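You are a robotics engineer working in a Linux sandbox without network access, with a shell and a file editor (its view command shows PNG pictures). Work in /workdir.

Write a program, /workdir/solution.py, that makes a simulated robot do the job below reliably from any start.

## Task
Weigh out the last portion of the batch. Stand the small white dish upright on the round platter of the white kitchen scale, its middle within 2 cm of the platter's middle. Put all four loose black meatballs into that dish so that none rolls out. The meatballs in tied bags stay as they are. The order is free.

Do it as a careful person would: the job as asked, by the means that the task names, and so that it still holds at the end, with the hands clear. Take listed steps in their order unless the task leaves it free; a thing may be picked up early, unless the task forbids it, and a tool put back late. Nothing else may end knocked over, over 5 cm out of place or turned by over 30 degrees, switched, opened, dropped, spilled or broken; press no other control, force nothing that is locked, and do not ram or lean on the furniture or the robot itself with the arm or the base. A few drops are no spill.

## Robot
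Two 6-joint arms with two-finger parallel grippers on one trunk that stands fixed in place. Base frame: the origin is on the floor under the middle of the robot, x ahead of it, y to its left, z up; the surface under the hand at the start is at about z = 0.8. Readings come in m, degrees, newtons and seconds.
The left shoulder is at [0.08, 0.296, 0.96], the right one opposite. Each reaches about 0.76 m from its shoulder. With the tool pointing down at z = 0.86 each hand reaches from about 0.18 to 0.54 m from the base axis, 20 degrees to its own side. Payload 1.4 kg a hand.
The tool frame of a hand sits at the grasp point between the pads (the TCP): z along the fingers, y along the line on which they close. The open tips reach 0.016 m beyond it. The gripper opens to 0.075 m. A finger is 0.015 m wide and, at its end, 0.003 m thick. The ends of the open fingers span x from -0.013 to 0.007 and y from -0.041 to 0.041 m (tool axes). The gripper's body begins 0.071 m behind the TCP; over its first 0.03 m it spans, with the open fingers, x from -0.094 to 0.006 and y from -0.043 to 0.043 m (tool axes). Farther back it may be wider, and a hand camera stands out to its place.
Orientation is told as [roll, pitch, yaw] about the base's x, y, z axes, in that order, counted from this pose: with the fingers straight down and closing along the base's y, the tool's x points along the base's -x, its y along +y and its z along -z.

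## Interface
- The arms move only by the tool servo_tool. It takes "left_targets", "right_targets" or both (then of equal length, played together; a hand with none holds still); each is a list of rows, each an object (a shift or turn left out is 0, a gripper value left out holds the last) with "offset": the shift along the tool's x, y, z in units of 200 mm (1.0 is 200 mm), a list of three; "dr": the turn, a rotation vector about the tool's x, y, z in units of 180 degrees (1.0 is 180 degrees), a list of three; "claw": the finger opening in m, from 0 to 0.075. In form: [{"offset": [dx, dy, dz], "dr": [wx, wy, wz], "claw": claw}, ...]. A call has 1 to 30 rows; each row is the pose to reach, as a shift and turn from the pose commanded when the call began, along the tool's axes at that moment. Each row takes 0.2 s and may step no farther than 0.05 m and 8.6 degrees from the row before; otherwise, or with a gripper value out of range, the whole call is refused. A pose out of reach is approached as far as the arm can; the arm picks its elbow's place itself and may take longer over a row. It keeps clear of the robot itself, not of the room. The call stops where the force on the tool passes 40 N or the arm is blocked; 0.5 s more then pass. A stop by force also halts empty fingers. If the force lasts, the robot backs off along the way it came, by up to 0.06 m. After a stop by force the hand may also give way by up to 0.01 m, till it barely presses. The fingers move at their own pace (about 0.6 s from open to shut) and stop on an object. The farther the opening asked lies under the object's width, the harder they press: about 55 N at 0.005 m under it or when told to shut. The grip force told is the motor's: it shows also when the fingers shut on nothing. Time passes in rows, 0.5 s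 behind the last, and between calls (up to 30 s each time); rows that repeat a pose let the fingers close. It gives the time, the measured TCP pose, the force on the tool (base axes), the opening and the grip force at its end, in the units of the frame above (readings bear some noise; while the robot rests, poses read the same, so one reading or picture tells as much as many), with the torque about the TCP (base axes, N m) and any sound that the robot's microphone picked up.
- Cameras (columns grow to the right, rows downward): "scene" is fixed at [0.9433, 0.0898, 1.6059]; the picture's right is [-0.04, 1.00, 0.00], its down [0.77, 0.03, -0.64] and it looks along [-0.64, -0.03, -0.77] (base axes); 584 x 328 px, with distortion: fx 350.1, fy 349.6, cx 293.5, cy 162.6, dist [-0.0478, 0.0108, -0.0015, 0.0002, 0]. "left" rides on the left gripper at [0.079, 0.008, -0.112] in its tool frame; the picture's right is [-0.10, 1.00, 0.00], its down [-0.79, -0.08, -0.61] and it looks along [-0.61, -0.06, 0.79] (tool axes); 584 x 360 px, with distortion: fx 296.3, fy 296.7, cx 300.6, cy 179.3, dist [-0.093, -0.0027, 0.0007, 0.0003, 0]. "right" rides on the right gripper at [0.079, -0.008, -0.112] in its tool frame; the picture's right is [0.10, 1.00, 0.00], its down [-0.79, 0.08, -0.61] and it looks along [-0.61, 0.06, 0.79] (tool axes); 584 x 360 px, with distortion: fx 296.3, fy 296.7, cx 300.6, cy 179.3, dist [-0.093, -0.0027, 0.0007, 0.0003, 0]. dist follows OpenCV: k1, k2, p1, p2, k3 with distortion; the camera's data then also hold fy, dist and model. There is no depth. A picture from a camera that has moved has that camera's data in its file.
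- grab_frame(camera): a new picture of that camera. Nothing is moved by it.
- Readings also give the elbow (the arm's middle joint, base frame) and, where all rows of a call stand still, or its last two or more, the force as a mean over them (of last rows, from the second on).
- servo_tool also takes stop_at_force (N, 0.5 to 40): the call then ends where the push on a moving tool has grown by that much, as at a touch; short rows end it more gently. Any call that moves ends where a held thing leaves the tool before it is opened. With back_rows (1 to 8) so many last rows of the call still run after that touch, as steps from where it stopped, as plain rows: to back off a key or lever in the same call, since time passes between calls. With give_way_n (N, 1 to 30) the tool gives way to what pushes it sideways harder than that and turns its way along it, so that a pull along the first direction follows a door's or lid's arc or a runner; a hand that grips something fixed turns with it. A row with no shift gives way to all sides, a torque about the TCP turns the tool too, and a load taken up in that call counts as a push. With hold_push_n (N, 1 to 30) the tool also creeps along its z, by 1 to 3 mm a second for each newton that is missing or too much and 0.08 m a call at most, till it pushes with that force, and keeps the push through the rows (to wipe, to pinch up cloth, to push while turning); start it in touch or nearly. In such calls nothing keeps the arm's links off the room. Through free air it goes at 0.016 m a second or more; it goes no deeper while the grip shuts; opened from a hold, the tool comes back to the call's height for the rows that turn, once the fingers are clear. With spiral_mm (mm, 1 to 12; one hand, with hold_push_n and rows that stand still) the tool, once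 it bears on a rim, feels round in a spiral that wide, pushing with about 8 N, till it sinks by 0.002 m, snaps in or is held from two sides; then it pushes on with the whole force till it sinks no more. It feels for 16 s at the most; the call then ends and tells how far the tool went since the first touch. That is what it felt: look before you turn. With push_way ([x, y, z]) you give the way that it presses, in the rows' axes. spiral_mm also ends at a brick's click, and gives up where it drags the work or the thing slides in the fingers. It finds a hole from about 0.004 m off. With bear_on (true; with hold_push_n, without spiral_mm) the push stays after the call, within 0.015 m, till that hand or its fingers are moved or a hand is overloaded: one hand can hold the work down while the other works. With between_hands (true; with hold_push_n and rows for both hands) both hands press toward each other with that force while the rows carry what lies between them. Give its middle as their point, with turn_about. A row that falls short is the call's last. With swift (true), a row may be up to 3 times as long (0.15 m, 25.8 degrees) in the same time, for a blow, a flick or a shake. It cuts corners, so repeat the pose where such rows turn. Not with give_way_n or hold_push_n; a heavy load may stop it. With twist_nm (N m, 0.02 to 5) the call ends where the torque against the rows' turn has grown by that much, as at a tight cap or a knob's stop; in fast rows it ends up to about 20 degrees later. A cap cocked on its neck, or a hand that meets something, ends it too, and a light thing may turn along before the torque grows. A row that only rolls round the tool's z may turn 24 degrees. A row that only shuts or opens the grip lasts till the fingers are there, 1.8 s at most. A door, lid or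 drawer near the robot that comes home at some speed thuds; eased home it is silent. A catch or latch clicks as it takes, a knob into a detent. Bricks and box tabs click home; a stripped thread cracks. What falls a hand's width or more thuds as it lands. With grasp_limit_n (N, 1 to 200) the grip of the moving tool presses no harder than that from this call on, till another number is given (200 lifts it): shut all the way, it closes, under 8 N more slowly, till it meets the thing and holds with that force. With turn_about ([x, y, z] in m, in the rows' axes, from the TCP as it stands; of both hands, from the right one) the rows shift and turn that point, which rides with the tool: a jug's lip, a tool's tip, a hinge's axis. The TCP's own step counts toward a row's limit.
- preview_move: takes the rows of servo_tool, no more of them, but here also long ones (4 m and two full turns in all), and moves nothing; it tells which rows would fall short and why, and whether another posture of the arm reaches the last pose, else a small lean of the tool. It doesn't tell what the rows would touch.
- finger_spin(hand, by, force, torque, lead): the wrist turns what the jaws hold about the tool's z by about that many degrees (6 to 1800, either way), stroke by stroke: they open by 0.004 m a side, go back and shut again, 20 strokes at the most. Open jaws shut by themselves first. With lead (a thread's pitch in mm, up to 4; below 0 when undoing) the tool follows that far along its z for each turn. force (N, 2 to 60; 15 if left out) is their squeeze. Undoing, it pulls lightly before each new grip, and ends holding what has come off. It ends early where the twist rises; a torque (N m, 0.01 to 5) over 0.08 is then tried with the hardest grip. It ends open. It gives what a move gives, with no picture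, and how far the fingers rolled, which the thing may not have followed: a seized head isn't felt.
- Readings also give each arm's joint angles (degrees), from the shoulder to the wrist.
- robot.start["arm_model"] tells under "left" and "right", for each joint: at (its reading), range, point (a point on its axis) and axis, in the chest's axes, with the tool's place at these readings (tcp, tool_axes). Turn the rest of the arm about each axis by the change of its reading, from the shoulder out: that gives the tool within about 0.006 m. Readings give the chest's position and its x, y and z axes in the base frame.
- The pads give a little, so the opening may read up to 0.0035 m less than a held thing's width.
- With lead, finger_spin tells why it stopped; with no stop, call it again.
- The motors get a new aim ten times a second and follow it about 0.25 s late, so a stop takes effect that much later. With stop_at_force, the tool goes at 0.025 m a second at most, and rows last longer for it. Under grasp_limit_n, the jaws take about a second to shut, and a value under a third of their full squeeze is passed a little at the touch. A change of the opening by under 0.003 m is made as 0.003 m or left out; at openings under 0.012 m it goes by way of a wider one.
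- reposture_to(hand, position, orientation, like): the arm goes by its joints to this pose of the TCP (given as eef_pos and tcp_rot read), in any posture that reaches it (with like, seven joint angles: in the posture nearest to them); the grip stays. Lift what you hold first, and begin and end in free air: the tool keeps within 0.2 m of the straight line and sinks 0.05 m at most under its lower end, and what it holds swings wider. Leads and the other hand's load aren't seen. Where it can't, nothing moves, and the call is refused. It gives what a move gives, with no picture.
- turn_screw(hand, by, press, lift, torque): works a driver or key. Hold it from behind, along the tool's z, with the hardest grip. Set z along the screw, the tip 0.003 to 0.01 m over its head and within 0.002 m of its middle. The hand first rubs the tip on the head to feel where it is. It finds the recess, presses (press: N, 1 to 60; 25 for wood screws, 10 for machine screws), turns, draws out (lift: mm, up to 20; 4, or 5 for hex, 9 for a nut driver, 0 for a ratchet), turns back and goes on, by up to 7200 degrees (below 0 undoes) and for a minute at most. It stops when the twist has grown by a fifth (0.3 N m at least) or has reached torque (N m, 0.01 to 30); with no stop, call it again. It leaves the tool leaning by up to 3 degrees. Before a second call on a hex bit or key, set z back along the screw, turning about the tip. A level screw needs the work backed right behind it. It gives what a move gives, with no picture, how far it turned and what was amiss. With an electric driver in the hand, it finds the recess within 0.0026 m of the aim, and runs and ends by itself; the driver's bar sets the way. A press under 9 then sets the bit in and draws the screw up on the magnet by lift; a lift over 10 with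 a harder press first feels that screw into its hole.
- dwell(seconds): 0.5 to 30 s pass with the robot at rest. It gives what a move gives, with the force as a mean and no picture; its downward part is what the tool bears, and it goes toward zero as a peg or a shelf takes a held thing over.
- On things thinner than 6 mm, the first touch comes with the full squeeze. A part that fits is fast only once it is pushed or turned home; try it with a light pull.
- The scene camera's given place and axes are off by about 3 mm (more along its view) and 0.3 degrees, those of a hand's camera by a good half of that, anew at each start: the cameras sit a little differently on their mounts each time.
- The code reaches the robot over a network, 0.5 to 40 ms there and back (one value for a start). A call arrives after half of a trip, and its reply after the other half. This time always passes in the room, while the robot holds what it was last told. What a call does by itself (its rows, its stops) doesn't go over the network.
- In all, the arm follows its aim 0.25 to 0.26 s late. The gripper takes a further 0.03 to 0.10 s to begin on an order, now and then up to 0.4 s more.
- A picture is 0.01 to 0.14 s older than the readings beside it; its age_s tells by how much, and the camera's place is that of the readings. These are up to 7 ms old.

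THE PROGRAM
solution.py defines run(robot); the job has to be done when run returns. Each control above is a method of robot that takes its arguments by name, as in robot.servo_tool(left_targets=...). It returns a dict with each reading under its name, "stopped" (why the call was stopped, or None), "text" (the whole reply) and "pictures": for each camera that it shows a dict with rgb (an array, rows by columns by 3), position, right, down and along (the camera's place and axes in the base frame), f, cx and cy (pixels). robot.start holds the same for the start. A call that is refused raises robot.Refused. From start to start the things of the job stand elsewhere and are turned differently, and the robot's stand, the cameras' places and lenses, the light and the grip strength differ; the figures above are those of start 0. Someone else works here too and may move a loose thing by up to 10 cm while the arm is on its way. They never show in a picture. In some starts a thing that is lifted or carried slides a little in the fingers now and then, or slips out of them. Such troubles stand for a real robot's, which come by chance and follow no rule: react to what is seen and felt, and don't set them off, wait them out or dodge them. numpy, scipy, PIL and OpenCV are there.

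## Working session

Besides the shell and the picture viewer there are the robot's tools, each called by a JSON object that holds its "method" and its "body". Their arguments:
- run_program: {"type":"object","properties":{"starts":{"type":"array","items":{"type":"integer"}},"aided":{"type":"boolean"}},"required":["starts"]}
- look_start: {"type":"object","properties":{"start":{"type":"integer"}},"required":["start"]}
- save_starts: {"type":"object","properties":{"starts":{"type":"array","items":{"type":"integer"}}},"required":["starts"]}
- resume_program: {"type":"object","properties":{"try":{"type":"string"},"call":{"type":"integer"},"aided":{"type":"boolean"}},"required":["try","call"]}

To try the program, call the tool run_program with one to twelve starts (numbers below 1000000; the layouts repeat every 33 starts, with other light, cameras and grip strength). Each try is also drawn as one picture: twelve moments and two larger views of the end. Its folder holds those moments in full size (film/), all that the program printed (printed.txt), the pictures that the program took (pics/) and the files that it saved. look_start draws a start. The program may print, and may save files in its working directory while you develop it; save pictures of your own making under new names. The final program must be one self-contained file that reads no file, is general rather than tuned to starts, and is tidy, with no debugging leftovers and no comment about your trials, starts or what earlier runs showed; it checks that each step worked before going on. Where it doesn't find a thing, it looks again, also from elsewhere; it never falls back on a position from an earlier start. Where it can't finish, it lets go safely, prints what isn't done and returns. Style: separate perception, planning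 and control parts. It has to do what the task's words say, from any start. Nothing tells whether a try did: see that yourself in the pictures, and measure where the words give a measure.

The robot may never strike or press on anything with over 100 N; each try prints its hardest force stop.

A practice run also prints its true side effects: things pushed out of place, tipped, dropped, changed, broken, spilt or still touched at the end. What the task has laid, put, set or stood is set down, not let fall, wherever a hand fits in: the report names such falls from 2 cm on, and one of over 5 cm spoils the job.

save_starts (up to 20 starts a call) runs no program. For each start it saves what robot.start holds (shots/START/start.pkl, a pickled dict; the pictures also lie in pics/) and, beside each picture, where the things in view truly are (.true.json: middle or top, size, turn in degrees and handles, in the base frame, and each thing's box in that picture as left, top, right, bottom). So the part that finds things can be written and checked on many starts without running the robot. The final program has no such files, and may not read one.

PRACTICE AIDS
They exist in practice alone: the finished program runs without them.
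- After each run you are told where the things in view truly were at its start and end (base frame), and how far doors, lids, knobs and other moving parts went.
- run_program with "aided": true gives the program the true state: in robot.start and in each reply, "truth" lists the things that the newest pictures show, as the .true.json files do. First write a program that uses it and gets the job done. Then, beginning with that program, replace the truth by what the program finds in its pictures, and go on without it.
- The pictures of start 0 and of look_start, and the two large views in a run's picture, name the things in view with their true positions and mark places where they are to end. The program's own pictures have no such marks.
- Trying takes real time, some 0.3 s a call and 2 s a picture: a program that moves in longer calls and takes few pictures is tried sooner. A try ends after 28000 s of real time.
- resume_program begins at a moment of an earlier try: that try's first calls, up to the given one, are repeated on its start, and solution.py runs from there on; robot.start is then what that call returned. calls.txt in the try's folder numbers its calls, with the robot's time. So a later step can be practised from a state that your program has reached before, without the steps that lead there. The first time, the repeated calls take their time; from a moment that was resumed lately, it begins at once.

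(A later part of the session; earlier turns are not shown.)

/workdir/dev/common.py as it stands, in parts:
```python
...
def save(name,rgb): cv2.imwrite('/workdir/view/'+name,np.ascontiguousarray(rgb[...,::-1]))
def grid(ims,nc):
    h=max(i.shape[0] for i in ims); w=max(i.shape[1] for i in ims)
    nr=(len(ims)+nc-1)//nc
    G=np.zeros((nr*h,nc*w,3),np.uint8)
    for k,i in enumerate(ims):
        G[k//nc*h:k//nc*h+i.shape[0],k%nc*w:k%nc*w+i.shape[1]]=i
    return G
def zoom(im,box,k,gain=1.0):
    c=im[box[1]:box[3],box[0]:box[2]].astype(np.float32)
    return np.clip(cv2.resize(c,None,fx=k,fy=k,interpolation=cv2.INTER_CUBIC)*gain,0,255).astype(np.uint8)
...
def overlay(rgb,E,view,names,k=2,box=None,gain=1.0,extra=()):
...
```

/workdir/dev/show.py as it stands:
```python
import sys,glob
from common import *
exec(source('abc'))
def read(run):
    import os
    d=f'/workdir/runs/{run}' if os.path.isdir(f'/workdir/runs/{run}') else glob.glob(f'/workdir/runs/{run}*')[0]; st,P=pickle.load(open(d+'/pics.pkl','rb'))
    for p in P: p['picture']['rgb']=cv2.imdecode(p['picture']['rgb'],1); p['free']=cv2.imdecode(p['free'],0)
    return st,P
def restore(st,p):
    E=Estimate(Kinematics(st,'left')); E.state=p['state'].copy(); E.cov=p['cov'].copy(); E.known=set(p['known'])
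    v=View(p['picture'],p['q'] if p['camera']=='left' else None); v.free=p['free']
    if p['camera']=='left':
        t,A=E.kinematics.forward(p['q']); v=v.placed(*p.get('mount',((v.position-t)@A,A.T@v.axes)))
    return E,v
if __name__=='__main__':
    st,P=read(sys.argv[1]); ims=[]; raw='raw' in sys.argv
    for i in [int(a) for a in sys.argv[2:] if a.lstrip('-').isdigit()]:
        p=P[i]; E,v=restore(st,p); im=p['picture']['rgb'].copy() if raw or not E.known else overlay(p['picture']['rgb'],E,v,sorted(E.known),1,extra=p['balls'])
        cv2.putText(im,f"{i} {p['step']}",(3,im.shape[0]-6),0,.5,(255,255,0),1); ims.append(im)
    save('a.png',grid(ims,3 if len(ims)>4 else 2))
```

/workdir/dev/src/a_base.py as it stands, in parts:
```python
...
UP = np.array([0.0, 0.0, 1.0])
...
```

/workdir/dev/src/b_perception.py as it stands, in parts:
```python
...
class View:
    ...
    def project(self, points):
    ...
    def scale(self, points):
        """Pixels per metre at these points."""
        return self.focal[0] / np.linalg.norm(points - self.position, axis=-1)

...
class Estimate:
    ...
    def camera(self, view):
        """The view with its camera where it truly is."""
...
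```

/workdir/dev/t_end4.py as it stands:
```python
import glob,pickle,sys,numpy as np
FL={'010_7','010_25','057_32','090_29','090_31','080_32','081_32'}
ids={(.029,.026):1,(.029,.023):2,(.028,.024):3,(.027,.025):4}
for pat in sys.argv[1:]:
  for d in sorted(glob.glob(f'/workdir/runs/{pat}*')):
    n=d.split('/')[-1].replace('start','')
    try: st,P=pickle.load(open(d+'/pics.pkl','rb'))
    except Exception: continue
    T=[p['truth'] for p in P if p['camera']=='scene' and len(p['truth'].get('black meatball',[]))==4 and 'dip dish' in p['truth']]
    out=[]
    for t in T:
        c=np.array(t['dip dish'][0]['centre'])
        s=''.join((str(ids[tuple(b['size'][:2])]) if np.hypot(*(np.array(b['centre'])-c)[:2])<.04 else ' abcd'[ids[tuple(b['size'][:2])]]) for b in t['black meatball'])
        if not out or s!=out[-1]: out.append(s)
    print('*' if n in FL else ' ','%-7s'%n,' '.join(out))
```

{"method": "run_program", "body": {"starts": [0,1,2,3,4,5,6,7,8,9,10,11], "aided": true}}

```text
start 0: the program ran to its end; ended at 281 s after 197 calls; force stops 0; side effects: none; picture: runs/098_start0/film.png
truly, at the start (base frame, m): dip dish middle [0.359, 0.149, 0.815], turned -91.0 degrees; scale platter middle [0.515, -0.08, 0.834], turned -90.0 degrees; black meatball middle [0.596, 0.17, 0.814], turned -14.0 degrees; black meatball middle [0.625, 0.115, 0.814], turned -173.0 degrees; black meatball middle [0.589, 0.229, 0.814], turned 145.0 degrees; black meatball middle [0.638, 0.226, 0.815], turned -56.0 degrees; light key middle [0.399, -0.136, 0.828], slid to -0.0 (shut 0.0, open 0.001); tare key middle [0.399, -0.114, 0.828], slid to -0.0 (shut 0.0, open 0.001); power key middle [0.399, -0.092, 0.828], slid to -0.0 (shut 0.0, open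 0.001); kitchen scale middle [0.48, -0.08, 0.816], turned -90.0 degrees; zip bag of flour middle [0.593, -0.53, 0.828], turned -76.0 degrees; zip bag of flour middle [0.601, -0.536, 0.82], turned -83.0 degrees; tied meatball bag middle [0.712, -0.267, 0.839], turned -90.0 degrees; zip bag of flour middle [0.609, -0.542, 0.812], turned -93.0 degrees; zip bag of flour middle [0.617, -0.546, 0.804], turned -86.0 degrees; pack of plastic bags middle [0.719, -0.413, 0.811], turned -92.0 degrees
truly, at the end (base frame, m): dip dish middle [0.52, -0.085, 0.853], turned 169.0 degrees; scale platter middle [0.515, -0.08, 0.834], turned -90.0 degrees; black meatball middle [0.514, -0.099, 0.86], turned 41.0 degrees; black meatball middle [0.538, -0.089, 0.858], turned 166.0 degrees; black meatball middle [0.526, -0.066, 0.86], turned -165.0 degrees; black meatball middle [0.502, -0.075, 0.859], turned -76.0 degrees; power key middle [0.399, -0.092, 0.828], slid to -0.0 (shut 0.0, open 0.001); tare key middle [0.399, -0.114, 0.828], slid to -0.0 (shut 0.0, open 0.001); kitchen scale middle [0.48, -0.08, 0.816], turned -90.0 degrees; light key middle [0.399, -0.136, 0.828], slid to -0.0 (shut 0.0, open 0.001); zip bag of flour middle [0.593, -0.53, 0.828], turned -76.0 degrees; zip bag of flour middle [0.601, -0.536, 0.82], turned -83.0 degrees; zip bag of flour middle [0.609, -0.542, 0.812], turned -93.0 degrees; steel tray middle [0.709, 0.18, 0.824], turned -93.0 degrees; zip bag of flour middle [0.617, -0.546, 0.804], turned -86.0 degrees
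truly, parts that move: light key slides from 0 (shut) to 1 (open) mm: -0 at the start, -0 to -0 on the way, -0 at the end; tare key slides from 0 (shut) to 1 (open) mm: -0 at the start, -0 to -0 on the way, -0 at the end; power key slides from 0 (shut) to 1 (open) mm: -0 at the start, -0 to -0 on the way, -0 at the end
Done: the dish stands on the platter with all the meatballs.

start 1: the program ran to its end; ended at 257 s after 180 calls; force stops 0; side effects: none; picture: runs/098_start1/film.png
truly, at the start (base frame, m): dip dish middle [0.342, 0.153, 0.815], turned 156.0 degrees; scale platter middle [0.465, -0.08, 0.834], turned -90.0 degrees; black meatball middle [0.546, 0.17, 0.814], turned -14.0 degrees; black meatball middle [0.575, 0.115, 0.814], turned -173.0 degrees; black meatball middle [0.539, 0.229, 0.814], turned 145.0 degrees; black meatball middle [0.588, 0.226, 0.815], turned -56.0 degrees; power key middle [0.349, -0.092, 0.828], slid to -0.0 (shut 0.0, open 0.001); tare key middle [0.349, -0.114, 0.828], slid to -0.0 (shut 0.0, open 0.001); light key middle [0.349, -0.136, 0.828], slid to -0.0 (shut 0.0, open 0.001); kitchen scale middle [0.43, -0.08, 0.816], turned -90.0 degrees; steel tray middle [0.659, 0.18, 0.825], turned -93.0 degrees
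truly, at the end (base frame, m): dip dish middle [0.47, -0.083, 0.853], turned -153.0 degrees; scale platter middle [0.465, -0.08, 0.834], turned -90.0 degrees; black meatball middle [0.451, -0.086, 0.86], turned 6.0 degrees; black meatball middle [0.483, -0.081, 0.857], turned -100.0 degrees; black meatball middle [0.468, -0.104, 0.86], turned 57.0 degrees; black meatball middle [0.466, -0.061, 0.86], turned -152.0 degrees; light key middle [0.349, -0.136, 0.828], slid to -0.0 (shut 0.0, open 0.001); power key middle [0.349, -0.092, 0.828], slid to -0.0 (shut 0.0, open 0.001); kitchen scale middle [0.43, -0.08, 0.816], turned -90.0 degrees; tare key middle [0.349, -0.114, 0.828], slid to -0.0 (shut 0.0, open 0.001); zip bag of flour middle [0.543, -0.53, 0.828], turned -76.0 degrees; zip bag of flour middle [0.551, -0.536, 0.82], turned -83.0 degrees; zip bag of flour middle [0.559, -0.542, 0.812], turned -93.0 degrees; steel tray middle [0.659, 0.18, 0.824], turned -93.0 degrees; pack of plastic bags middle [0.669, -0.413, 0.811], turned -92.0 degrees; tied meatball bag middle [0.662, -0.267, 0.839], turned -90.0 degrees
truly, parts that move: power key slides from 0 (shut) to 1 (open) mm: -0 at the start, -0 to -0 on the way, -0 at the end; tare key slides from 0 (shut) to 1 (open) mm: -0 at the start, -0 to -0 on the way, -0 at the end; light key slides from 0 (shut) to 1 (open) mm: -0 at the start, -0 to -0 on the way, -0 at the end
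Done: the dish stands on the platter with all the meatballs.

start 2: the program ran to its end; ended at 294 s after 223 calls; force stops 0; side effects: none; picture: runs/098_start2/film.png
truly, at the start (base frame, m): dip dish middle [0.374, 0.181, 0.815], turned 131.0 degrees; scale platter middle [0.465, -0.08, 0.834], turned -90.0 degrees; black meatball middle [0.546, 0.17, 0.814], turned -14.0 degrees; black meatball middle [0.575, 0.115, 0.814], turned -173.0 degrees; black meatball middle [0.539, 0.229, 0.814], turned 145.0 degrees; black meatball middle [0.588, 0.226, 0.815], turned -56.0 degrees; light key middle [0.349, -0.136, 0.828], slid to -0.0 (shut 0.0, open 0.001); tare key middle [0.349, -0.114, 0.828], slid to -0.0 (shut 0.0, open 0.001); power key middle [0.349, -0.092, 0.828], slid to -0.0 (shut 0.0, open 0.001); kitchen scale middle [0.43, -0.08, 0.816], turned -90.0 degrees; tied meatball bag middle [0.662, -0.267, 0.839], turned -90.0 degrees; zip bag of flour middle [0.543, -0.53, 0.828], turned -76.0 degrees; zip bag of flour middle [0.551, -0.536, 0.82], turned -83.0 degrees; zip bag of flour middle [0.559, -0.542, 0.812], turned -93.0 degrees; pack of plastic bags middle [0.669, -0.413, 0.811], turned -92.0 degrees; zip bag of flour middle [0.567, -0.546, 0.804], turned -86.0 degrees
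truly, at the end (base frame, m): dip dish middle [0.469, -0.081, 0.853], turned -146.0 degrees; scale platter middle [0.465, -0.08, 0.834], turned -90.0 degrees; black meatball middle [0.464, -0.1, 0.859], turned -112.0 degrees; black meatball middle [0.488, -0.087, 0.859], turned -146.0 degrees; black meatball middle [0.479, -0.064, 0.859], turned 35.0 degrees; black meatball middle [0.454, -0.074, 0.859], turned -49.0 degrees; power key middle [0.349, -0.092, 0.828], slid to -0.0 (shut 0.0, open 0.001); kitchen scale middle [0.43, -0.08, 0.816], turned -90.0 degrees; light key middle [0.349, -0.136, 0.828], slid to -0.0 (shut 0.0, open 0.001); tare key middle [0.349, -0.114, 0.828], slid to -0.0 (shut 0.0, open 0.001); zip bag of flour middle [0.543, -0.53, 0.828], turned -76.0 degrees; zip bag of flour middle [0.551, -0.536, 0.82], turned -83.0 degrees; steel tray middle [0.659, 0.18, 0.824], turned -93.0 degrees; zip bag of flour middle [0.559, -0.542, 0.812], turned -93.0 degrees; pack of plastic bags middle [0.669, -0.413, 0.811], turned -92.0 degrees
truly, parts that move: light key slides from 0 (shut) to 1 (open) mm: -0 at the start, -0 to -0 on the way, -0 at the end; tare key slides from 0 (shut) to 1 (open) mm: -0 at the start, -0 to -0 on the way, -0 at the end; power key slides from 0 (shut) to 1 (open) mm: -0 at the start, -0 to -0 on the way, -0 at the end
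Setback: the dish is not where it was.
Setback: stopped in row 8 (left hand): the held thing left the tool; the commanded pose is now the measured one.
Done: the dish stands on the platter with all the meatballs.

start 3: the program ran to its end; ended at 282 s after 195 calls; force stops 0; side effects: none; picture: runs/098_start3/film.png
truly, at the start (base frame, m): dip dish middle [0.472, 0.191, 0.815], turned -115.0 degrees; scale platter middle [0.515, -0.08, 0.834], turned -90.0 degrees; black meatball middle [0.596, 0.17, 0.814], turned -14.0 degrees; black meatball middle [0.625, 0.115, 0.814], turned -173.0 degrees; black meatball middle [0.589, 0.229, 0.814], turned 145.0 degrees; black meatball middle [0.638, 0.226, 0.815], turned -56.0 degrees; power key middle [0.399, -0.092, 0.828], slid to -0.0 (shut 0.0, open 0.001); tare key middle [0.399, -0.114, 0.828], slid to -0.0 (shut 0.0, open 0.001); light key middle [0.399, -0.136, 0.828], slid to -0.0 (shut 0.0, open 0.001); kitchen scale middle [0.48, -0.08, 0.816], turned -90.0 degrees
truly, at the end (base frame, m): dip dish middle [0.516, -0.081, 0.853], turned 131.0 degrees; scale platter middle [0.515, -0.08, 0.834], turned -90.0 degrees; black meatball middle [0.505, -0.098, 0.859], turned -123.0 degrees; black meatball middle [0.534, -0.091, 0.859], turned -126.0 degrees; black meatball middle [0.496, -0.073, 0.858], turned 89.0 degrees; black meatball middle [0.521, -0.066, 0.858], turned -117.0 degrees; power key middle [0.399, -0.092, 0.828], slid to -0.0 (shut 0.0, open 0.001); light key middle [0.399, -0.136, 0.828], slid to -0.0 (shut 0.0, open 0.001); tare key middle [0.399, -0.114, 0.828], slid to -0.0 (shut 0.0, open 0.001); kitchen scale middle [0.48, -0.08, 0.816], turned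 -90.0 degrees; zip bag of flour middle [0.593, -0.53, 0.828], turned -76.0 degrees; zip bag of flour middle [0.601, -0.536, 0.82], turned -83.0 degrees; zip bag of flour middle [0.609, -0.542, 0.812], turned -93.0 degrees; steel tray middle [0.709, 0.18, 0.824], turned -93.0 degrees; zip bag of flour middle [0.617, -0.546, 0.804], turned -86.0 degrees
truly, parts that move: power key slides from 0 (shut) to 1 (open) mm: -0 at the start, -0 to -0 on the way, -0 at the end; tare key slides from 0 (shut) to 1 (open) mm: -0 at the start, -0 to -0 on the way, -0 at the end; light key slides from 0 (shut) to 1 (open) mm: -0 at the start, -0 to -0 on the way, -0 at the end
Done: the dish stands on the platter with all the meatballs.

start 4: the program ran to its end; ended at 286 s after 211 calls; force stops 0; side effects: none; picture: runs/098_start4/film.png
truly, at the start (base frame, m): dip dish middle [0.37, 0.173, 0.815], turned -16.0 degrees; scale platter middle [0.465, -0.08, 0.834], turned -90.0 degrees; black meatball middle [0.546, 0.17, 0.814], turned -14.0 degrees; black meatball middle [0.575, 0.115, 0.814], turned -173.0 degrees; black meatball middle [0.539, 0.229, 0.814], turned 145.0 degrees; black meatball middle [0.588, 0.226, 0.815], turned -56.0 degrees; light key middle [0.349, -0.136, 0.828], slid to -0.0 (shut 0.0, open 0.001); tare key middle [0.349, -0.114, 0.828], slid to -0.0 (shut 0.0, open 0.001); power key middle [0.349, -0.092, 0.828], slid to -0.0 (shut 0.0, open 0.001); kitchen scale middle [0.43, -0.08, 0.816], turned -90.0 degrees; zip bag of flour middle [0.543, -0.53, 0.828], turned -76.0 degrees; tied meatball bag middle [0.662, -0.267, 0.839], turned -90.0 degrees; zip bag of flour middle [0.551, -0.536, 0.82], turned -83.0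 degrees; zip bag of flour middle [0.559, -0.542, 0.812], turned -93.0 degrees; pack of plastic bags middle [0.669, -0.413, 0.811], turned -92.0 degrees; zip bag of flour middle [0.567, -0.546, 0.804], turned -86.0 degrees
truly, at the end (base frame, m): dip dish middle [0.469, -0.08, 0.853], turned -103.0 degrees; scale platter middle [0.465, -0.08, 0.834], turned -90.0 degrees; black meatball middle [0.484, -0.091, 0.859], turned -59.0 degrees; black meatball middle [0.475, -0.066, 0.857], turned -158.0 degrees; black meatball middle [0.449, -0.071, 0.859], turned 108.0 degrees; black meatball middle [0.459, -0.1, 0.86], turned -3.0 degrees; power key middle [0.349, -0.092, 0.828], slid to -0.0 (shut 0.0, open 0.001); light key middle [0.349, -0.136, 0.828], slid to -0.0 (shut 0.0, open 0.001); kitchen scale middle [0.43, -0.08, 0.816], turned -90.0 degrees; tare key middle [0.349, -0.114, 0.828], slid to -0.0 (shut 0.0, open 0.001); zip bag of flour middle [0.543, -0.53, 0.828], turned -76.0 degrees; zip bag of flour middle [0.551, -0.536, 0.82], turned -83.0 degrees; zip bag of flour middle [0.559, -0.542, 0.812], turned -93.0 degrees; steel tray middle [0.659, 0.18, 0.824], turned -93.0 degrees; zip bag of flour middle [0.567, -0.546, 0.804], turned -86.0 degrees; pack of plastic bags middle [0.669, -0.413, 0.811], turned -92.0 degrees
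truly, parts that move: light key slides from 0 (shut) to 1 (open) mm: -0 at the start, -0 to -0 on the way, -0 at the end; tare key slides from 0 (shut) to 1 (open) mm: -0 at the start, -0 to -0 on the way, -0 at the end; power key slides from 0 (shut) to 1 (open) mm: -0 at the start, -0 to -0 on the way, -0 at the end
Done: the dish stands on the platter with all the meatballs.

start 5: the program ran to its end; ended at 293 s after 214 calls; force stops 0; side effects: none; picture: runs/098_start5/film.png
truly, at the start (base frame, m): dip dish middle [0.467, 0.264, 0.815], turned -18.0 degrees; scale platter middle [0.515, -0.03, 0.834], turned -90.0 degrees; black meatball middle [0.596, 0.22, 0.814], turned -14.0 degrees; black meatball middle [0.625, 0.165, 0.814], turned -173.0 degrees; black meatball middle [0.589, 0.279, 0.814], turned 145.0 degrees; black meatball middle [0.638, 0.276, 0.815], turned -56.0 degrees; light key middle [0.399, -0.086, 0.828], slid to -0.0 (shut 0.0, open 0.001); tare key middle [0.399, -0.064, 0.828], slid to -0.0 (shut 0.0, open 0.001); power key middle [0.399, -0.042, 0.828], slid to -0.0 (shut 0.0, open 0.001); zip bag of flour middle [0.593, -0.48, 0.828], turned -76.0 degrees; zip bag of flour middle [0.601, -0.486, 0.82], turned -83.0 degrees; zip bag of flour middle [0.609, -0.492, 0.812], turned -93.0 degrees; kitchen scale middle [0.48, -0.03, 0.816], turned -90.0 degrees; zip bag of flour middle [0.617, -0.496, 0.804], turned -86.0 degrees; tied meatball bag middle [0.712, -0.217, 0.839], turned -90.0 degrees; pack of plastic bags middle [0.719, -0.363, 0.811], turned -92.0 degrees
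truly, at the end (base frame, m): dip dish middle [0.514, -0.034, 0.853], turned -118.0 degrees; scale platter middle [0.515, -0.03, 0.834], turned -90.0 degrees; black meatball middle [0.508, -0.055, 0.859], turned -100.0 degrees; black meatball middle [0.535, -0.038, 0.859], turned -105.0 degrees; black meatball middle [0.519, -0.02, 0.859], turned 49.0 degrees; black meatball middle [0.494, -0.034, 0.86], turned -55.0 degrees; power key middle [0.399, -0.042, 0.828], slid to -0.0 (shut 0.0, open 0.001); tare key middle [0.399, -0.064, 0.828], slid to -0.0 (shut 0.0, open 0.001); kitchen scale middle [0.48, -0.03, 0.816], turned -90.0 degrees; light key middle [0.399, -0.086, 0.828], slid to -0.0 (shut 0.0, open 0.001); zip bag of flour middle [0.593, -0.48, 0.828], turned -76.0 degrees; zip bag of flour middle [0.601, -0.486, 0.82], turned -83.0 degrees; zip bag of flour middle [0.609, -0.492, 0.812], turned -93.0 degrees; zip bag of flour middle [0.617, -0.496, 0.804], turned -86.0 degrees; steel tray middle [0.708, 0.229, 0.824], turned -92.0 degrees
truly, parts that move: light key slides from 0 (shut) to 1 (open) mm: -0 at the start, -0 to -0 on the way, -0 at the end; tare key slides from 0 (shut) to 1 (open) mm: -0 at the start, -0 to -0 on the way, -0 at the end; power key slides from 0 (shut) to 1 (open) mm: -0 at the start, -0 to -0 on the way, -0 at the end
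Done: the dish stands on the platter with all the meatballs.

start 6: the program ran to its end; ended at 270 s after 200 calls; force stops 0; side effects: none; picture: runs/098_start6/film.png
truly, at the start (base frame, m): dip dish middle [0.47, 0.114, 0.815], turned 171.0 degrees; scale platter middle [0.515, -0.08, 0.834], turned -90.0 degrees; black meatball middle [0.596, 0.17, 0.814], turned -14.0 degrees; black meatball middle [0.625, 0.115, 0.814], turned -173.0 degrees; black meatball middle [0.589, 0.229, 0.814], turned 145.0 degrees; black meatball middle [0.638, 0.226, 0.815], turned -56.0 degrees; power key middle [0.399, -0.092, 0.828], slid to -0.0 (shut 0.0, open 0.001); tare key middle [0.399, -0.114, 0.828], slid to -0.0 (shut 0.0, open 0.001); light key middle [0.399, -0.136, 0.828], slid to -0.0 (shut 0.0, open 0.001); kitchen scale middle [0.48, -0.08, 0.816], turned -90.0 degrees; steel tray middle [0.709, 0.18, 0.825], turned -93.0 degrees
truly, at the end (base frame, m): dip dish middle [0.516, -0.081, 0.853], turned 58.0 degrees; scale platter middle [0.515, -0.08, 0.834], turned -90.0 degrees; black meatball middle [0.502, -0.093, 0.859], turned 29.0 degrees; black meatball middle [0.527, -0.098, 0.859], turned -123.0 degrees; black meatball middle [0.525, -0.073, 0.86], turned 163.0 degrees; black meatball middle [0.502, -0.065, 0.859], turned -98.0 degrees; power key middle [0.399, -0.092, 0.828], slid to -0.0 (shut 0.0, open 0.001); kitchen scale middle [0.48, -0.08, 0.816], turned -90.0 degrees; tare key middle [0.399, -0.114, 0.828], slid to -0.0 (shut 0.0, open 0.001); light key middle [0.399, -0.136, 0.828], slid to -0.0 (shut 0.0, open 0.001); zip bag of flour middle [0.593, -0.53, 0.828], turned -76.0 degrees; zip bag of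 flour middle [0.601, -0.536, 0.82], turned -83.0 degrees; steel tray middle [0.709, 0.18, 0.824], turned -93.0 degrees; zip bag of flour middle [0.609, -0.542, 0.812], turned -93.0 degrees; zip bag of flour middle [0.617, -0.546, 0.804], turned -86.0 degrees
truly, parts that move: power key slides from 0 (shut) to 1 (open) mm: -0 at the start, -0 to -0 on the way, -0 at the end; tare key slides from 0 (shut) to 1 (open) mm: -0 at the start, -0 to -0 on the way, -0 at the end; light key slides from 0 (shut) to 1 (open) mm: -0 at the start, -0 to -0 on the way, -0 at the end
Done: the dish stands on the platter with all the meatballs.

start 7: the program ran to its end; ended at 267 s after 190 calls; force stops 0; side effects: none; picture: runs/098_start7/film.png
truly, at the start (base frame, m): dip dish middle [0.35, 0.117, 0.815], turned -142.0 degrees; scale platter middle [0.465, -0.08, 0.834], turned -90.0 degrees; black meatball middle [0.546, 0.17, 0.814], turned -14.0 degrees; black meatball middle [0.575, 0.115, 0.814], turned -173.0 degrees; black meatball middle [0.539, 0.229, 0.814], turned 145.0 degrees; black meatball middle [0.588, 0.226, 0.815], turned -56.0 degrees; power key middle [0.349, -0.092, 0.828], slid to -0.0 (shut 0.0, open 0.001); tare key middle [0.349, -0.114, 0.828], slid to -0.0 (shut 0.0, open 0.001); light key middle [0.349, -0.136, 0.828], slid to -0.0 (shut 0.0, open 0.001); kitchen scale middle [0.43, -0.08, 0.816], turned -90.0 degrees; steel tray middle [0.659, 0.18, 0.825], turned -93.0 degrees
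truly, at the end (base frame, m): dip dish middle [0.468, -0.09, 0.853], turned -93.0 degrees; scale platter middle [0.465, -0.081, 0.834], turned -90.0 degrees; black meatball middle [0.456, -0.107, 0.859], turned -125.0 degrees; black meatball middle [0.487, -0.099, 0.859], turned -143.0 degrees; black meatball middle [0.476, -0.07, 0.859], turned 28.0 degrees; black meatball middle [0.453, -0.081, 0.86], turned -54.0 degrees; light key middle [0.349, -0.136, 0.828], slid to -0.0 (shut 0.0, open 0.001); power key middle [0.349, -0.092, 0.828], slid to -0.0 (shut 0.0, open 0.001); kitchen scale middle [0.43, -0.08, 0.816], turned -90.0 degrees; tare key middle [0.349, -0.114, 0.828], slid to -0.0 (shut 0.0, open 0.001); zip bag of flour middle [0.543, -0.53, 0.828], turned -76.0 degrees; zip bag of flour middle [0.551, -0.536, 0.82], turned -83.0 degrees; zip bag of flour middle [0.559, -0.542, 0.812], turned -93.0 degrees; steel tray middle [0.659, 0.18, 0.824], turned -93.0 degrees; zip bag of flour middle [0.567, -0.546, 0.804], turned -86.0 degrees; pack of plastic bags middle [0.669, -0.413, 0.811], turned -92.0 degrees
truly, parts that move: power key slides from 0 (shut) to 1 (open) mm: -0 at the start, -0 to -0 on the way, -0 at the end; tare key slides from 0 (shut) to 1 (open) mm: -0 at the start, -0 to -0 on the way, -0 at the end; light key slides from 0 (shut) to 1 (open) mm: -0 at the start, -0 to -0 on the way, -0 at the end
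Done: the dish stands on the platter with all the meatballs.

start 8: the program ran to its end; ended at 438 s after 306 calls; force stops 0; side effects: none; picture: runs/098_start8/film.png
truly, at the start (base frame, m): dip dish middle [0.36, 0.141, 0.815], turned 152.0 degrees; scale platter middle [0.565, -0.08, 0.834], turned -90.0 degrees; black meatball middle [0.646, 0.17, 0.814], turned -14.0 degrees; black meatball middle [0.675, 0.115, 0.814], turned -173.0 degrees; black meatball middle [0.639, 0.229, 0.814], turned 145.0 degrees; black meatball middle [0.688, 0.226, 0.815], turned -56.0 degrees; light key middle [0.449, -0.136, 0.828], slid to -0.0 (shut 0.0, open 0.001); tare key middle [0.449, -0.114, 0.828], slid to -0.0 (shut 0.0, open 0.001); power key middle [0.449, -0.092, 0.828], slid to -0.0 (shut 0.0, open 0.001); kitchen scale middle [0.53, -0.08, 0.816], turned -90.0 degrees; zip bag of flour middle [0.643, -0.53, 0.828], turned -76.0 degrees; zip bag of flour middle [0.651, -0.536, 0.82], turned -83.0 degrees; zip bag of flour middle [0.659, -0.542, 0.812], turned -93.0 degrees; zip bag of flour middle [0.667, -0.546, 0.804], turned -86.0 degrees; tied meatball bag middle [0.762, -0.267, 0.839], turned -90.0 degrees; pack of plastic bags middle [0.769, -0.413, 0.811], turned -92.0 degrees
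truly, at the end (base frame, m): dip dish middle [0.573, -0.091, 0.853], turned 56.0 degrees; scale platter middle [0.565, -0.08, 0.834], turned -90.0 degrees; black meatball middle [0.594, -0.092, 0.86], turned -76.0 degrees; black meatball middle [0.571, -0.078, 0.857], turned -99.0 degrees; black meatball middle [0.576, -0.112, 0.859], turned 70.0 degrees; black meatball middle [0.552, -0.094, 0.859], turned -43.0 degrees; steel tray middle [0.758, 0.18, 0.824], turned -93.0 degrees; kitchen scale middle [0.53, -0.08, 0.816], turned -90.0 degrees; power key middle [0.449, -0.092, 0.828], slid to -0.0 (shut 0.0, open 0.001); light key middle [0.449, -0.136, 0.828], slid to -0.0 (shut 0.0, open 0.001); tare key middle [0.449, -0.114, 0.828], slid to -0.0 (shut 0.0, open 0.001); soy sauce cap middle [0.974, 0.058, 0.96], turned -65.0 degrees; soy sauce bottle middle [0.974, 0.058, 0.881], turned -65.0 degrees; vermicelli pack middle [0.994, 0.198, 0.828], turned -87.0 degrees; open plastic bag middle [0.803, -0.13, 0.833]; vermicelli pack middle [0.99, 0.295, 0.83], turned -91.0 degrees
truly, parts that move: light key slides from 0 (shut) to 1 (open) mm: -0 at the start, -0 to -0 on the way, -0 at the end; tare key slides from 0 (shut) to 1 (open) mm: -0 at the start, -0 to -0 on the way, -0 at the end; power key slides from 0 (shut) to 1 (open) mm: -0 at the start, -0 to -0 on the way, -0 at the end
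Setback: something is in the way of the fingers at the ball.
Setback: no room or reach to take a meatball.
Setback: no room or reach to take a meatball.
Setback: no room or reach to take a meatball.
Setback: no room or reach to take a meatball.
Setback: no room or reach to take a meatball.
Setback: no room or reach to take a meatball.
Not done: only 3 of the 4 meatballs are seen in the dish.

start 9: the program ran to its end; ended at 307 s after 223 calls; force stops 0; side effects: none; picture: runs/098_start9/film.png
truly, at the start (base frame, m): dip dish middle [0.307, 0.186, 0.815], turned 84.0 degrees; scale platter middle [0.465, -0.08, 0.834], turned -90.0 degrees; black meatball middle [0.546, 0.17, 0.814], turned -14.0 degrees; black meatball middle [0.575, 0.115, 0.814], turned -173.0 degrees; black meatball middle [0.539, 0.229, 0.814], turned 145.0 degrees; black meatball middle [0.588, 0.226, 0.815], turned -56.0 degrees; light key middle [0.349, -0.136, 0.828], slid to -0.0 (shut 0.0, open 0.001); tare key middle [0.349, -0.114, 0.828], slid to -0.0 (shut 0.0, open 0.001); power key middle [0.349, -0.092, 0.828], slid to -0.0 (shut 0.0, open 0.001); kitchen scale middle [0.43, -0.08, 0.816], turned -90.0 degrees; tied meatball bag middle [0.662, -0.267, 0.839], turned -90.0 degrees; zip bag of flour middle [0.543, -0.53, 0.828], turned -76.0 degrees; zip bag of flour middle [0.551, -0.536, 0.82], turned -83.0 degrees; zip bag of flour middle [0.559, -0.542, 0.812], turned -93.0 degrees; pack of plastic bags middle [0.669, -0.413, 0.811], turned -92.0 degrees; zip bag of flour middle [0.567, -0.546, 0.804], turned -86.0 degrees
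truly, at the end (base frame, m): dip dish middle [0.466, -0.081, 0.853], turned 14.0 degrees; scale platter middle [0.465, -0.08, 0.834], turned -90.0 degrees; black meatball middle [0.484, -0.069, 0.859], turned -34.0 degrees; black meatball middle [0.458, -0.064, 0.857], turned -81.0 degrees; black meatball middle [0.448, -0.087, 0.859], turned -178.0 degrees; black meatball middle [0.472, -0.098, 0.858], turned -158.0 degrees; power key middle [0.349, -0.092, 0.828], slid to -0.0 (shut 0.0, open 0.001); kitchen scale middle [0.43, -0.08, 0.816], turned -90.0 degrees; light key middle [0.349, -0.136, 0.828], slid to -0.0 (shut 0.0, open 0.001); tare key middle [0.349, -0.114, 0.828], slid to -0.0 (shut 0.0, open 0.001); zip bag of flour middle [0.543, -0.53, 0.828], turned -76.0 degrees; steel tray middle [0.658, 0.18, 0.824], turned -93.0 degrees; zip bag of flour middle [0.551, -0.536, 0.82], turned -83.0 degrees; zip bag of flour middle [0.559, -0.542, 0.812], turned -93.0 degrees; zip bag of flour middle [0.567, -0.546, 0.804], turned -86.0 degrees; pack of plastic bags middle [0.669, -0.413, 0.811], turned -92.0 degrees
truly, parts that move: light key slides from 0 (shut) to 1 (open) mm: -0 at the start, -0 to -0 on the way, -0 at the end; tare key slides from 0 (shut) to 1 (open) mm: -0 at the start, -0 to -0 on the way, -0 at the end; power key slides from 0 (shut) to 1 (open) mm: -0 at the start, -0 to -0 on the way, -0 at the end
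Done: the dish stands on the platter with all the meatballs.

start 10: the program ran to its end; ended at 271 s after 193 calls; force stops 0; side effects: none; picture: runs/098_start10/film.png
truly, at the start (base frame, m): dip dish middle [0.348, 0.135, 0.815], turned -136.0 degrees; scale platter middle [0.515, -0.03, 0.834], turned -90.0 degrees; black meatball middle [0.596, 0.22, 0.814], turned -14.0 degrees; black meatball middle [0.625, 0.165, 0.814], turned -173.0 degrees; black meatball middle [0.589, 0.279, 0.814], turned 145.0 degrees; black meatball middle [0.638, 0.276, 0.815], turned -56.0 degrees; light key middle [0.399, -0.086, 0.828], slid to -0.0 (shut 0.0, open 0.001); tare key middle [0.399, -0.064, 0.828], slid to -0.0 (shut 0.0, open 0.001); power key middle [0.399, -0.042, 0.828], slid to -0.0 (shut 0.0, open 0.001); zip bag of flour middle [0.593, -0.48, 0.828], turned -76.0 degrees; zip bag of flour middle [0.601, -0.486, 0.82], turned -83.0 degrees; kitchen scale middle [0.48, -0.03, 0.816], turned -90.0 degrees; zip bag of flour middle [0.609, -0.492, 0.812], turned -93.0 degrees; zip bag of flour middle [0.617, -0.496, 0.804], turned -86.0 degrees; tied meatball bag middle [0.712, -0.217, 0.839], turned -90.0 degrees; pack of plastic bags middle [0.719, -0.363, 0.811], turned -92.0 degrees
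truly, at the end (base frame, m): dip dish middle [0.518, -0.034, 0.853], turned -78.0 degrees; scale platter middle [0.515, -0.031, 0.834], turned -90.0 degrees; black meatball middle [0.514, -0.054, 0.859], turned -129.0 degrees; black meatball middle [0.539, -0.039, 0.859], turned -113.0 degrees; black meatball middle [0.496, -0.033, 0.859], turned 135.0 degrees; black meatball middle [0.524, -0.019, 0.858], turned -96.0 degrees; power key middle [0.399, -0.042, 0.828], slid to -0.0 (shut 0.0, open 0.001); tare key middle [0.399, -0.064, 0.828], slid to -0.0 (shut 0.0, open 0.001); kitchen scale middle [0.48, -0.03, 0.816], turned -90.0 degrees; light key middle [0.399, -0.086, 0.828], slid to -0.0 (shut 0.0, open 0.001); zip bag of flour middle [0.593, -0.48, 0.828], turned -76.0 degrees; zip bag of flour middle [0.601, -0.486, 0.82], turned -83.0 degrees; zip bag of flour middle [0.609, -0.492, 0.812], turned -93.0 degrees; zip bag of flour middle [0.617, -0.496, 0.804], turned -86.0 degrees; steel tray middle [0.709, 0.23, 0.824], turned -93.0 degrees
truly, parts that move: light key slides from 0 (shut) to 1 (open) mm: -0 at the start, -0 to -0 on the way, -0 at the end; tare key slides from 0 (shut) to 1 (open) mm: -0 at the start, -0 to -0 on the way, -0 at the end; power key slides from 0 (shut) to 1 (open) mm: -0 at the start, -0 to -0 on the way, -0 at the end
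Done: the dish stands on the platter with all the meatballs.

start 11: the program ran to its end; ended at 268 s after 196 calls; force stops 0; side effects: none; picture: runs/098_start11/film.png
truly, at the start (base frame, m): dip dish middle [0.4, 0.153, 0.815], turned -155.0 degrees; scale platter middle [0.465, -0.03, 0.834], turned -90.0 degrees; black meatball middle [0.546, 0.22, 0.814], turned -14.0 degrees; black meatball middle [0.575, 0.165, 0.814], turned -173.0 degrees; black meatball middle [0.539, 0.279, 0.814], turned 145.0 degrees; black meatball middle [0.588, 0.276, 0.815], turned -56.0 degrees; light key middle [0.349, -0.086, 0.828], slid to -0.0 (shut 0.0, open 0.001); zip bag of flour middle [0.543, -0.48, 0.828], turned -76.0 degrees; tare key middle [0.349, -0.064, 0.828], slid to -0.0 (shut 0.0, open 0.001); zip bag of flour middle [0.551, -0.486, 0.82], turned -83.0 degrees; zip bag of flour middle [0.559, -0.492, 0.812], turned -93.0 degrees; power key middle [0.349, -0.042, 0.828], slid to -0.0 (shut 0.0, open 0.001); zip bag of flour middle [0.567, -0.496, 0.804], turned -86.0 degrees; kitchen scale middle [0.43, -0.03, 0.816], turned -90.0 degrees; tied meatball bag middle [0.662, -0.217, 0.839], turned -90.0 degrees; pack of plastic bags middle [0.669, -0.363, 0.811], turned -92.0 degrees
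truly, at the end (base frame, m): dip dish middle [0.464, -0.032, 0.853], turned 132.0 degrees; scale platter middle [0.465, -0.03, 0.834], turned -90.0 degrees; black meatball middle [0.457, -0.047, 0.86], turned -124.0 degrees; black meatball middle [0.483, -0.041, 0.859], turned -121.0 degrees; black meatball middle [0.474, -0.016, 0.859], turned 36.0 degrees; black meatball middle [0.445, -0.023, 0.86], turned -46.0 degrees; power key middle [0.349, -0.042, 0.828], slid to -0.0 (shut 0.0, open 0.001); kitchen scale middle [0.43, -0.03, 0.816], turned -90.0 degrees; tare key middle [0.349, -0.064, 0.828], slid to -0.0 (shut 0.0, open 0.001); light key middle [0.349, -0.086, 0.828], slid to -0.0 (shut 0.0, open 0.001); zip bag of flour middle [0.543, -0.48, 0.828], turned -76.0 degrees; zip bag of flour middle [0.551, -0.486, 0.82], turned -83.0 degrees; zip bag of flour middle [0.559, -0.492, 0.812], turned -93.0 degrees; zip bag of flour middle [0.567, -0.496, 0.804], turned -86.0 degrees; steel tray middle [0.659, 0.23, 0.824], turned -93.0 degrees; pack of plastic bags middle [0.669, -0.363, 0.811], turned -92.0 degrees
truly, parts that move: light key slides from 0 (shut) to 1 (open) mm: -0 at the start, -0 to -0 on the way, -0 at the end; tare key slides from 0 (shut) to 1 (open) mm: -0 at the start, -0 to -0 on the way, -0 at the end; power key slides from 0 (shut) to 1 (open) mm: -0 at the start, -0 to -0 on the way, -0 at the end
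Done: the dish stands on the platter with all the meatballs.
```

```bash
cd /workdir/dev && grep -n "balls\|in dish\|SETBACK\|plan take_ball\|LANDED" ../runs/098_start8/dbg.txt | cut -c1-170 | head -60; python3 t_end4.py 098_
```

```text
6:   4.8   balls tray [[692, 227, 814], [651, 172, 814], [679, 118, 814], [643, 230, 814]]
7:   4.8   balls tray []
8:   4.8   in dish []
20:  16.8   LANDED [ 0.6 -0.8  0.3] ang 0.3 F [-0.9, -0.9, 2.1]
36:  31.9   LANDED [ 1.7 -2.   1.1] ang 0.4 F [2.3, -2.5, 2.7]
44:  40.1   balls tray [[692, 226, 814], [651, 170, 815], [679, 116, 814], [643, 229, 814]]
45:  40.1   balls tray [[693, 225, 815], [652, 169, 814], [680, 113, 814]]
46:  40.1   in dish []
48:  40.1   plan take_ball at [678.8 116.  814.5] off [-4.6  4.   7.9] tilt 38 lean 12 open 38 room 3.2 q [ 15.  68.  39.  36.  73. -41.]
52:  48.6   plan take_ball at [678.4 116.  814.5] off [-4.6  4.   7.9] tilt 38 lean 12 open 38 room 3.1 q [ 15.  68.  39.  35.  73. -41.]
58:  59.2   LANDED [-0.2  0.6  2.2] ang 0.7 F [-9.4, 3.3, 0.7]
90:  94.8   LANDED [-0.   0.4 -1.7] ang 0.8 F [-7.2, 5.1, -0.9]
98: 102.2   balls tray [[692, 225, 814], [652, 169, 814], [644, 229, 815]]
99: 102.2   balls tray [[693, 225, 814]]
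100: 102.2   in dish [[0, 10]]
102: 102.2   plan take_ball at [651.7 169.5 814.5] off [-6.2  0.3  6.8] tilt 30 lean 0 open 44 room 6.2 q [13. 63. 46. 39. 94. 10.]
106: 108.4   plan take_ball at [650.1 168.8 814.4] off [-6.2  0.3  6.8] tilt 30 lean 0 open 44 room 5.9 q [13. 63. 47. 38. 94.  9.]
113: 116.2   LANDED [ 2.1  0.2 -0.6] ang 0.3 F [-16.2, 4.8, 0.2]
163: 175.2   LANDED [-0.5 -0.4 -0.5] ang 1.7 F [-6.2, 5.5, -1.2]
171: 182.7   balls tray [[692, 226, 814], [644, 229, 814]]
172: 182.7   balls tray [[693, 225, 814]]
173: 182.7   in dish [[2, 14], [16, -4]]
175: 182.7   plan take_ball at [691.9 225.9 814.5] off [-6.6  2.   6.1] tilt 36 lean 0 open 44 room 5.8 q [ 5. 67. 41. 34. 82. -9.]
179: 189.8   plan take_ball at [690.8 226.5 814.4] off [-6.9  0.8  6.1] tilt 36 lean 0 open 44 room 5.7 q [ 6. 65. 45. 32. 88. -0.]
185: 198.1   LANDED [ 0.5 -0.7  0.1] ang 1.8 F [-8.9, 1.5, 0.6]
225: 245.5   LANDED [-0.6 -0.2 -2.5] ang 2.1 F [-2.9, 1.5, 0.1]
233: 253.2   balls tray [[643, 229, 814]]
234: 253.2   balls tray []
235: 253.2   in dish [[16, -6], [-18, 2], [6, 16]]
237: 253.2   plan take_ball at [642.8 229.3 814.5] off [-4.   0.5  9.1] tilt 24 lean 0 open 38 room 1.9 q [ 7. 66. 40. 48. 88. -0.]
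241: 261.1   plan take_ball at [642.1 227.8 814.5] off [-3.9  1.4  9.1] tilt 25 lean -6 open 38 room 1.6 q [ 5. 66. 38. 49. 82.  0.]
248: 270.6   LANDED [ 2.5 -0.6 -0.3] ang 2.0 F [7.6, -0.1, -0.4]
282: 308.3   LANDED [ 1.  -0.4  0.7] ang 2.4 F [-6.5, 6.1, 0.2]
290: 316.3   balls tray []
291: 316.3   balls tray []
292: 316.3   in dish [[6, 16], [-18, 6], [22, 0]]
293: 316.3   balls strays []
297: 320.4   balls tray []
298: 320.4   balls tray []
299: 320.4   balls strays [[546, -116, 851]]
301: 320.4   plan take_ball at [ 546.  -116.   850.8] off [-4.3  4.3  7.9] tilt 38 lean 12 open 38 room -0.6 q [ 42.  64.  39.  37.  87. -22.]
306: 326.8   plan take_ball at [ 549.9 -119.4  850.8] off [-5.2  3.9  7.6] tilt 41 lean 12 open 38 room -0.8 q [ 43.  62.  43.  32.  92. -14.]
313: 337.5   LANDED [ 1.4 -1.3 13.8] ang 3.5 F [-5.9, 5.0, 3.0]
314: 337.5 SETBACK something is in the way of the fingers at the ball < move_ball take_ball reach_for
322: 344.1   balls tray []
323: 344.1   balls tray []
324: 344.1   in dish [[24, 2], [-16, 2], [4, 16]]
325: 344.1   balls strays []
329: 348.2   balls tray []
330: 348.2   balls tray []
331: 348.2   balls strays []
335: 351.7   balls tray []
336: 351.7   balls tray []
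337: 351.7   balls strays []
341: 356.0   balls tray []
342: 356.0   balls tray []
343: 356.0   balls strays []
347: 361.4   balls tray []
348: 361.4   balls tray []
349: 361.4   balls strays [[626, -93, 851]]
  098_0   abcd a2cd 12cd 12c4 1234
  098_1   abcd a2cd 12cd 12c4 1234
  098_10  abcd a2cd 12cd 12c4 1234
  098_11  abcd a2cd 12cd 12c4 1234
  098_2   abcd a2cd 12cd 12c4 1234
  098_3   abcd a2cd 12cd 12c4 1234
  098_4   abcd a2cd 12cd 12c4 1234
  098_5   abcd a2cd 12cd 12c4 1234
  098_6   abcd a2cd 12cd 12c4 1234
  098_7   abcd a2cd 12cd 12c4 1234
  098_8   abcd a2cd 12cd 12c4 1234
  098_9   abcd a2cd 12cd 12c4 1234
```

```bash
cd /workdir/dev && grep -n "LOOK" ../runs/098_start8/dbg.txt | sed -n 28,52p | cut -c1-150
```

```text
240: 261.1 LOOK #27 left arm [-0.1 -0.9  0.7] 0.4deg b[-0.8, -1.5, -0.0] b1.00 t0.75 
244: 268.0 LOOK #28 left arm [-0.3  2.5  0.2] 0.2deg  t0.65 
245: 268.0 LOOK #29 scene arm [-0. -0. -0.] 0.0deg d[-2.7, 1.2, 0.0] b[-0.1, 0.0, 0.0] b0.87 d1.00 s0.86 t0.91 
277: 303.2 LOOK #30 left arm [ 0.3  0.4 -3.6] 0.7deg d[1.3, 0.1, 0.1] d0.98 s0.78 
279: 305.6 LOOK #31 left arm [ 0.3 -0.9  1.1] 0.2deg d[-0.6, -0.5, 0.0] d0.98 s0.84 
288: 316.3 LOOK #32 scene arm [-0.1 -0.  -0. ] 0.0deg d[-0.3, 0.3, 0.0] d1.00 s0.86 t0.78 
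289: 316.3 LOOK #33 left arm [-0.5 -0.9  0.5] 0.3deg d[2.1, -1.6, 0.1] f0.96 / d0.90 s0.86 t0.78 
295: 320.4 LOOK #34 scene arm [ 0.  -0.1 -0. ] 0.0deg d[-1.9, 1.3, 0.0] d1.00 s0.80 t0.82 
296: 320.4 LOOK #35 left arm [ 0.3  1.1 -0.8] 0.1deg d[1.0, -0.1, 0.0] f0.93 / d0.97 
304: 326.8 LOOK #36 left arm [ 0.6  0.2 -1.1] 0.2deg d[0.4, -0.1, 0.0] b0.45 d0.93 s0.76 / b0.46 d0.95 s0.77 / d0.95 s0.77 MISSED {'ball'}
305: 326.8 LOOK #37 scene arm [-0.6  0.4 -0.1] 0.0deg d[-1.4, 0.8, 0.0] b[3.9, -3.4, -0.0] b0.71 d1.00 s0.85 t0.83 
309: 334.0 LOOK #38 left arm [-1.7 -1.1  1.2] 0.3deg d[-0.8, 0.1, -0.0] b0.23 d0.93 s0.84 / b0.27 d0.94 s0.85 / d0.93 s0.84 MISSED {'ball'}
310: 334.0 LOOK #39 scene arm [-0.1  0.   0. ] 0.0deg d[0.5, 0.1, -0.0] b[0.6, 0.3, -0.0] b0.64 d1.00 s0.78 t0.83 
320: 344.1 LOOK #40 scene arm [-0.  -0.1  0. ] 0.0deg d[3.8, -4.9, -0.0] d1.00 s0.86 t0.81 
321: 344.1 LOOK #41 left arm [ 1.  -0.9  1.3] 0.3deg d[2.8, -1.4, 0.1] f0.72 / d0.89 s0.88 t0.84 
327: 348.2 LOOK #42 scene arm [ 0.  -0.1  0. ] 0.0deg d[-1.4, 0.0, 0.0] d1.00 s0.79 t0.84 
328: 348.2 LOOK #43 left arm [ 0.8  2.4 -1.9] 0.1deg d[0.6, -0.2, 0.0] f0.95 / d0.93 
333: 351.7 LOOK #44 scene arm [-0.1  0.  -0.1] 0.0deg d[-0.6, 0.3, 0.0] d1.00 s0.85 t0.82 
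334: 351.7 LOOK #45 left arm [-1.4 -2.2  2.3] 0.3deg  f0.69 / t0.73 
339: 356.0 LOOK #46 scene arm [-0.1 -0.   0. ] 0.0deg d[-1.3, -0.3, 0.0] d1.00 s0.87 t0.82 
340: 356.0 LOOK #47 left arm [ 1.  2. -3.] 0.2deg d[1.6, -0.3, 0.1] f0.30 / d0.93 s0.87 t0.60 / d0.93 s0.88 t0.61 
345: 361.4 LOOK #48 scene arm [ 0.  -0.1 -0.1] 0.0deg d[-1.5, 0.3, 0.0] d1.00 s0.86 t0.82 
346: 361.4 LOOK #49 left arm [0.8 0.4 3.2] 0.4deg d[2.0, -0.3, 0.1] f0.94 / d0.91 s0.92 
356: 367.8 LOOK #50 scene arm [ 0.1 -0.1  0.1] 0.0deg d[-2.0, 0.3, 0.0] d1.00 s0.85 t0.83 
357: 367.8 LOOK #51 left arm [-0.3 -1.2  0.7] 0.1deg d[0.6, -1.2, 0.0] f0.82 / d0.95 s0.90 t0.87 
```

```bash
cd /workdir/dev && cat > t_v.py <<'E'
from show import *
st,P=read(sys.argv[1]); ims=[]
for i in map(int,sys.argv[2:]):
    p=P[i]; E,v=restore(st,p); cam=E.camera(v); c=E['dish'][:3]+.02*UP; u=cam.project(c); r=cam.scale(c)*.085
    box=[int(max(0,x)) for x in (u[0]-r,u[1]-r,u[0]+r,u[1]+r)]; k=340/(2*r)
    ims.append(zoom(p['picture']['rgb'],box,k,1.3)); ims.append(overlay(p['picture']['rgb'],E,v,['dish'],k,box,1.3,extra=p['balls']))
save('a.png',grid(ims,4))
E
python3 t_v.py 098_start8 30 31 32 33
```

```text
(no output)
```

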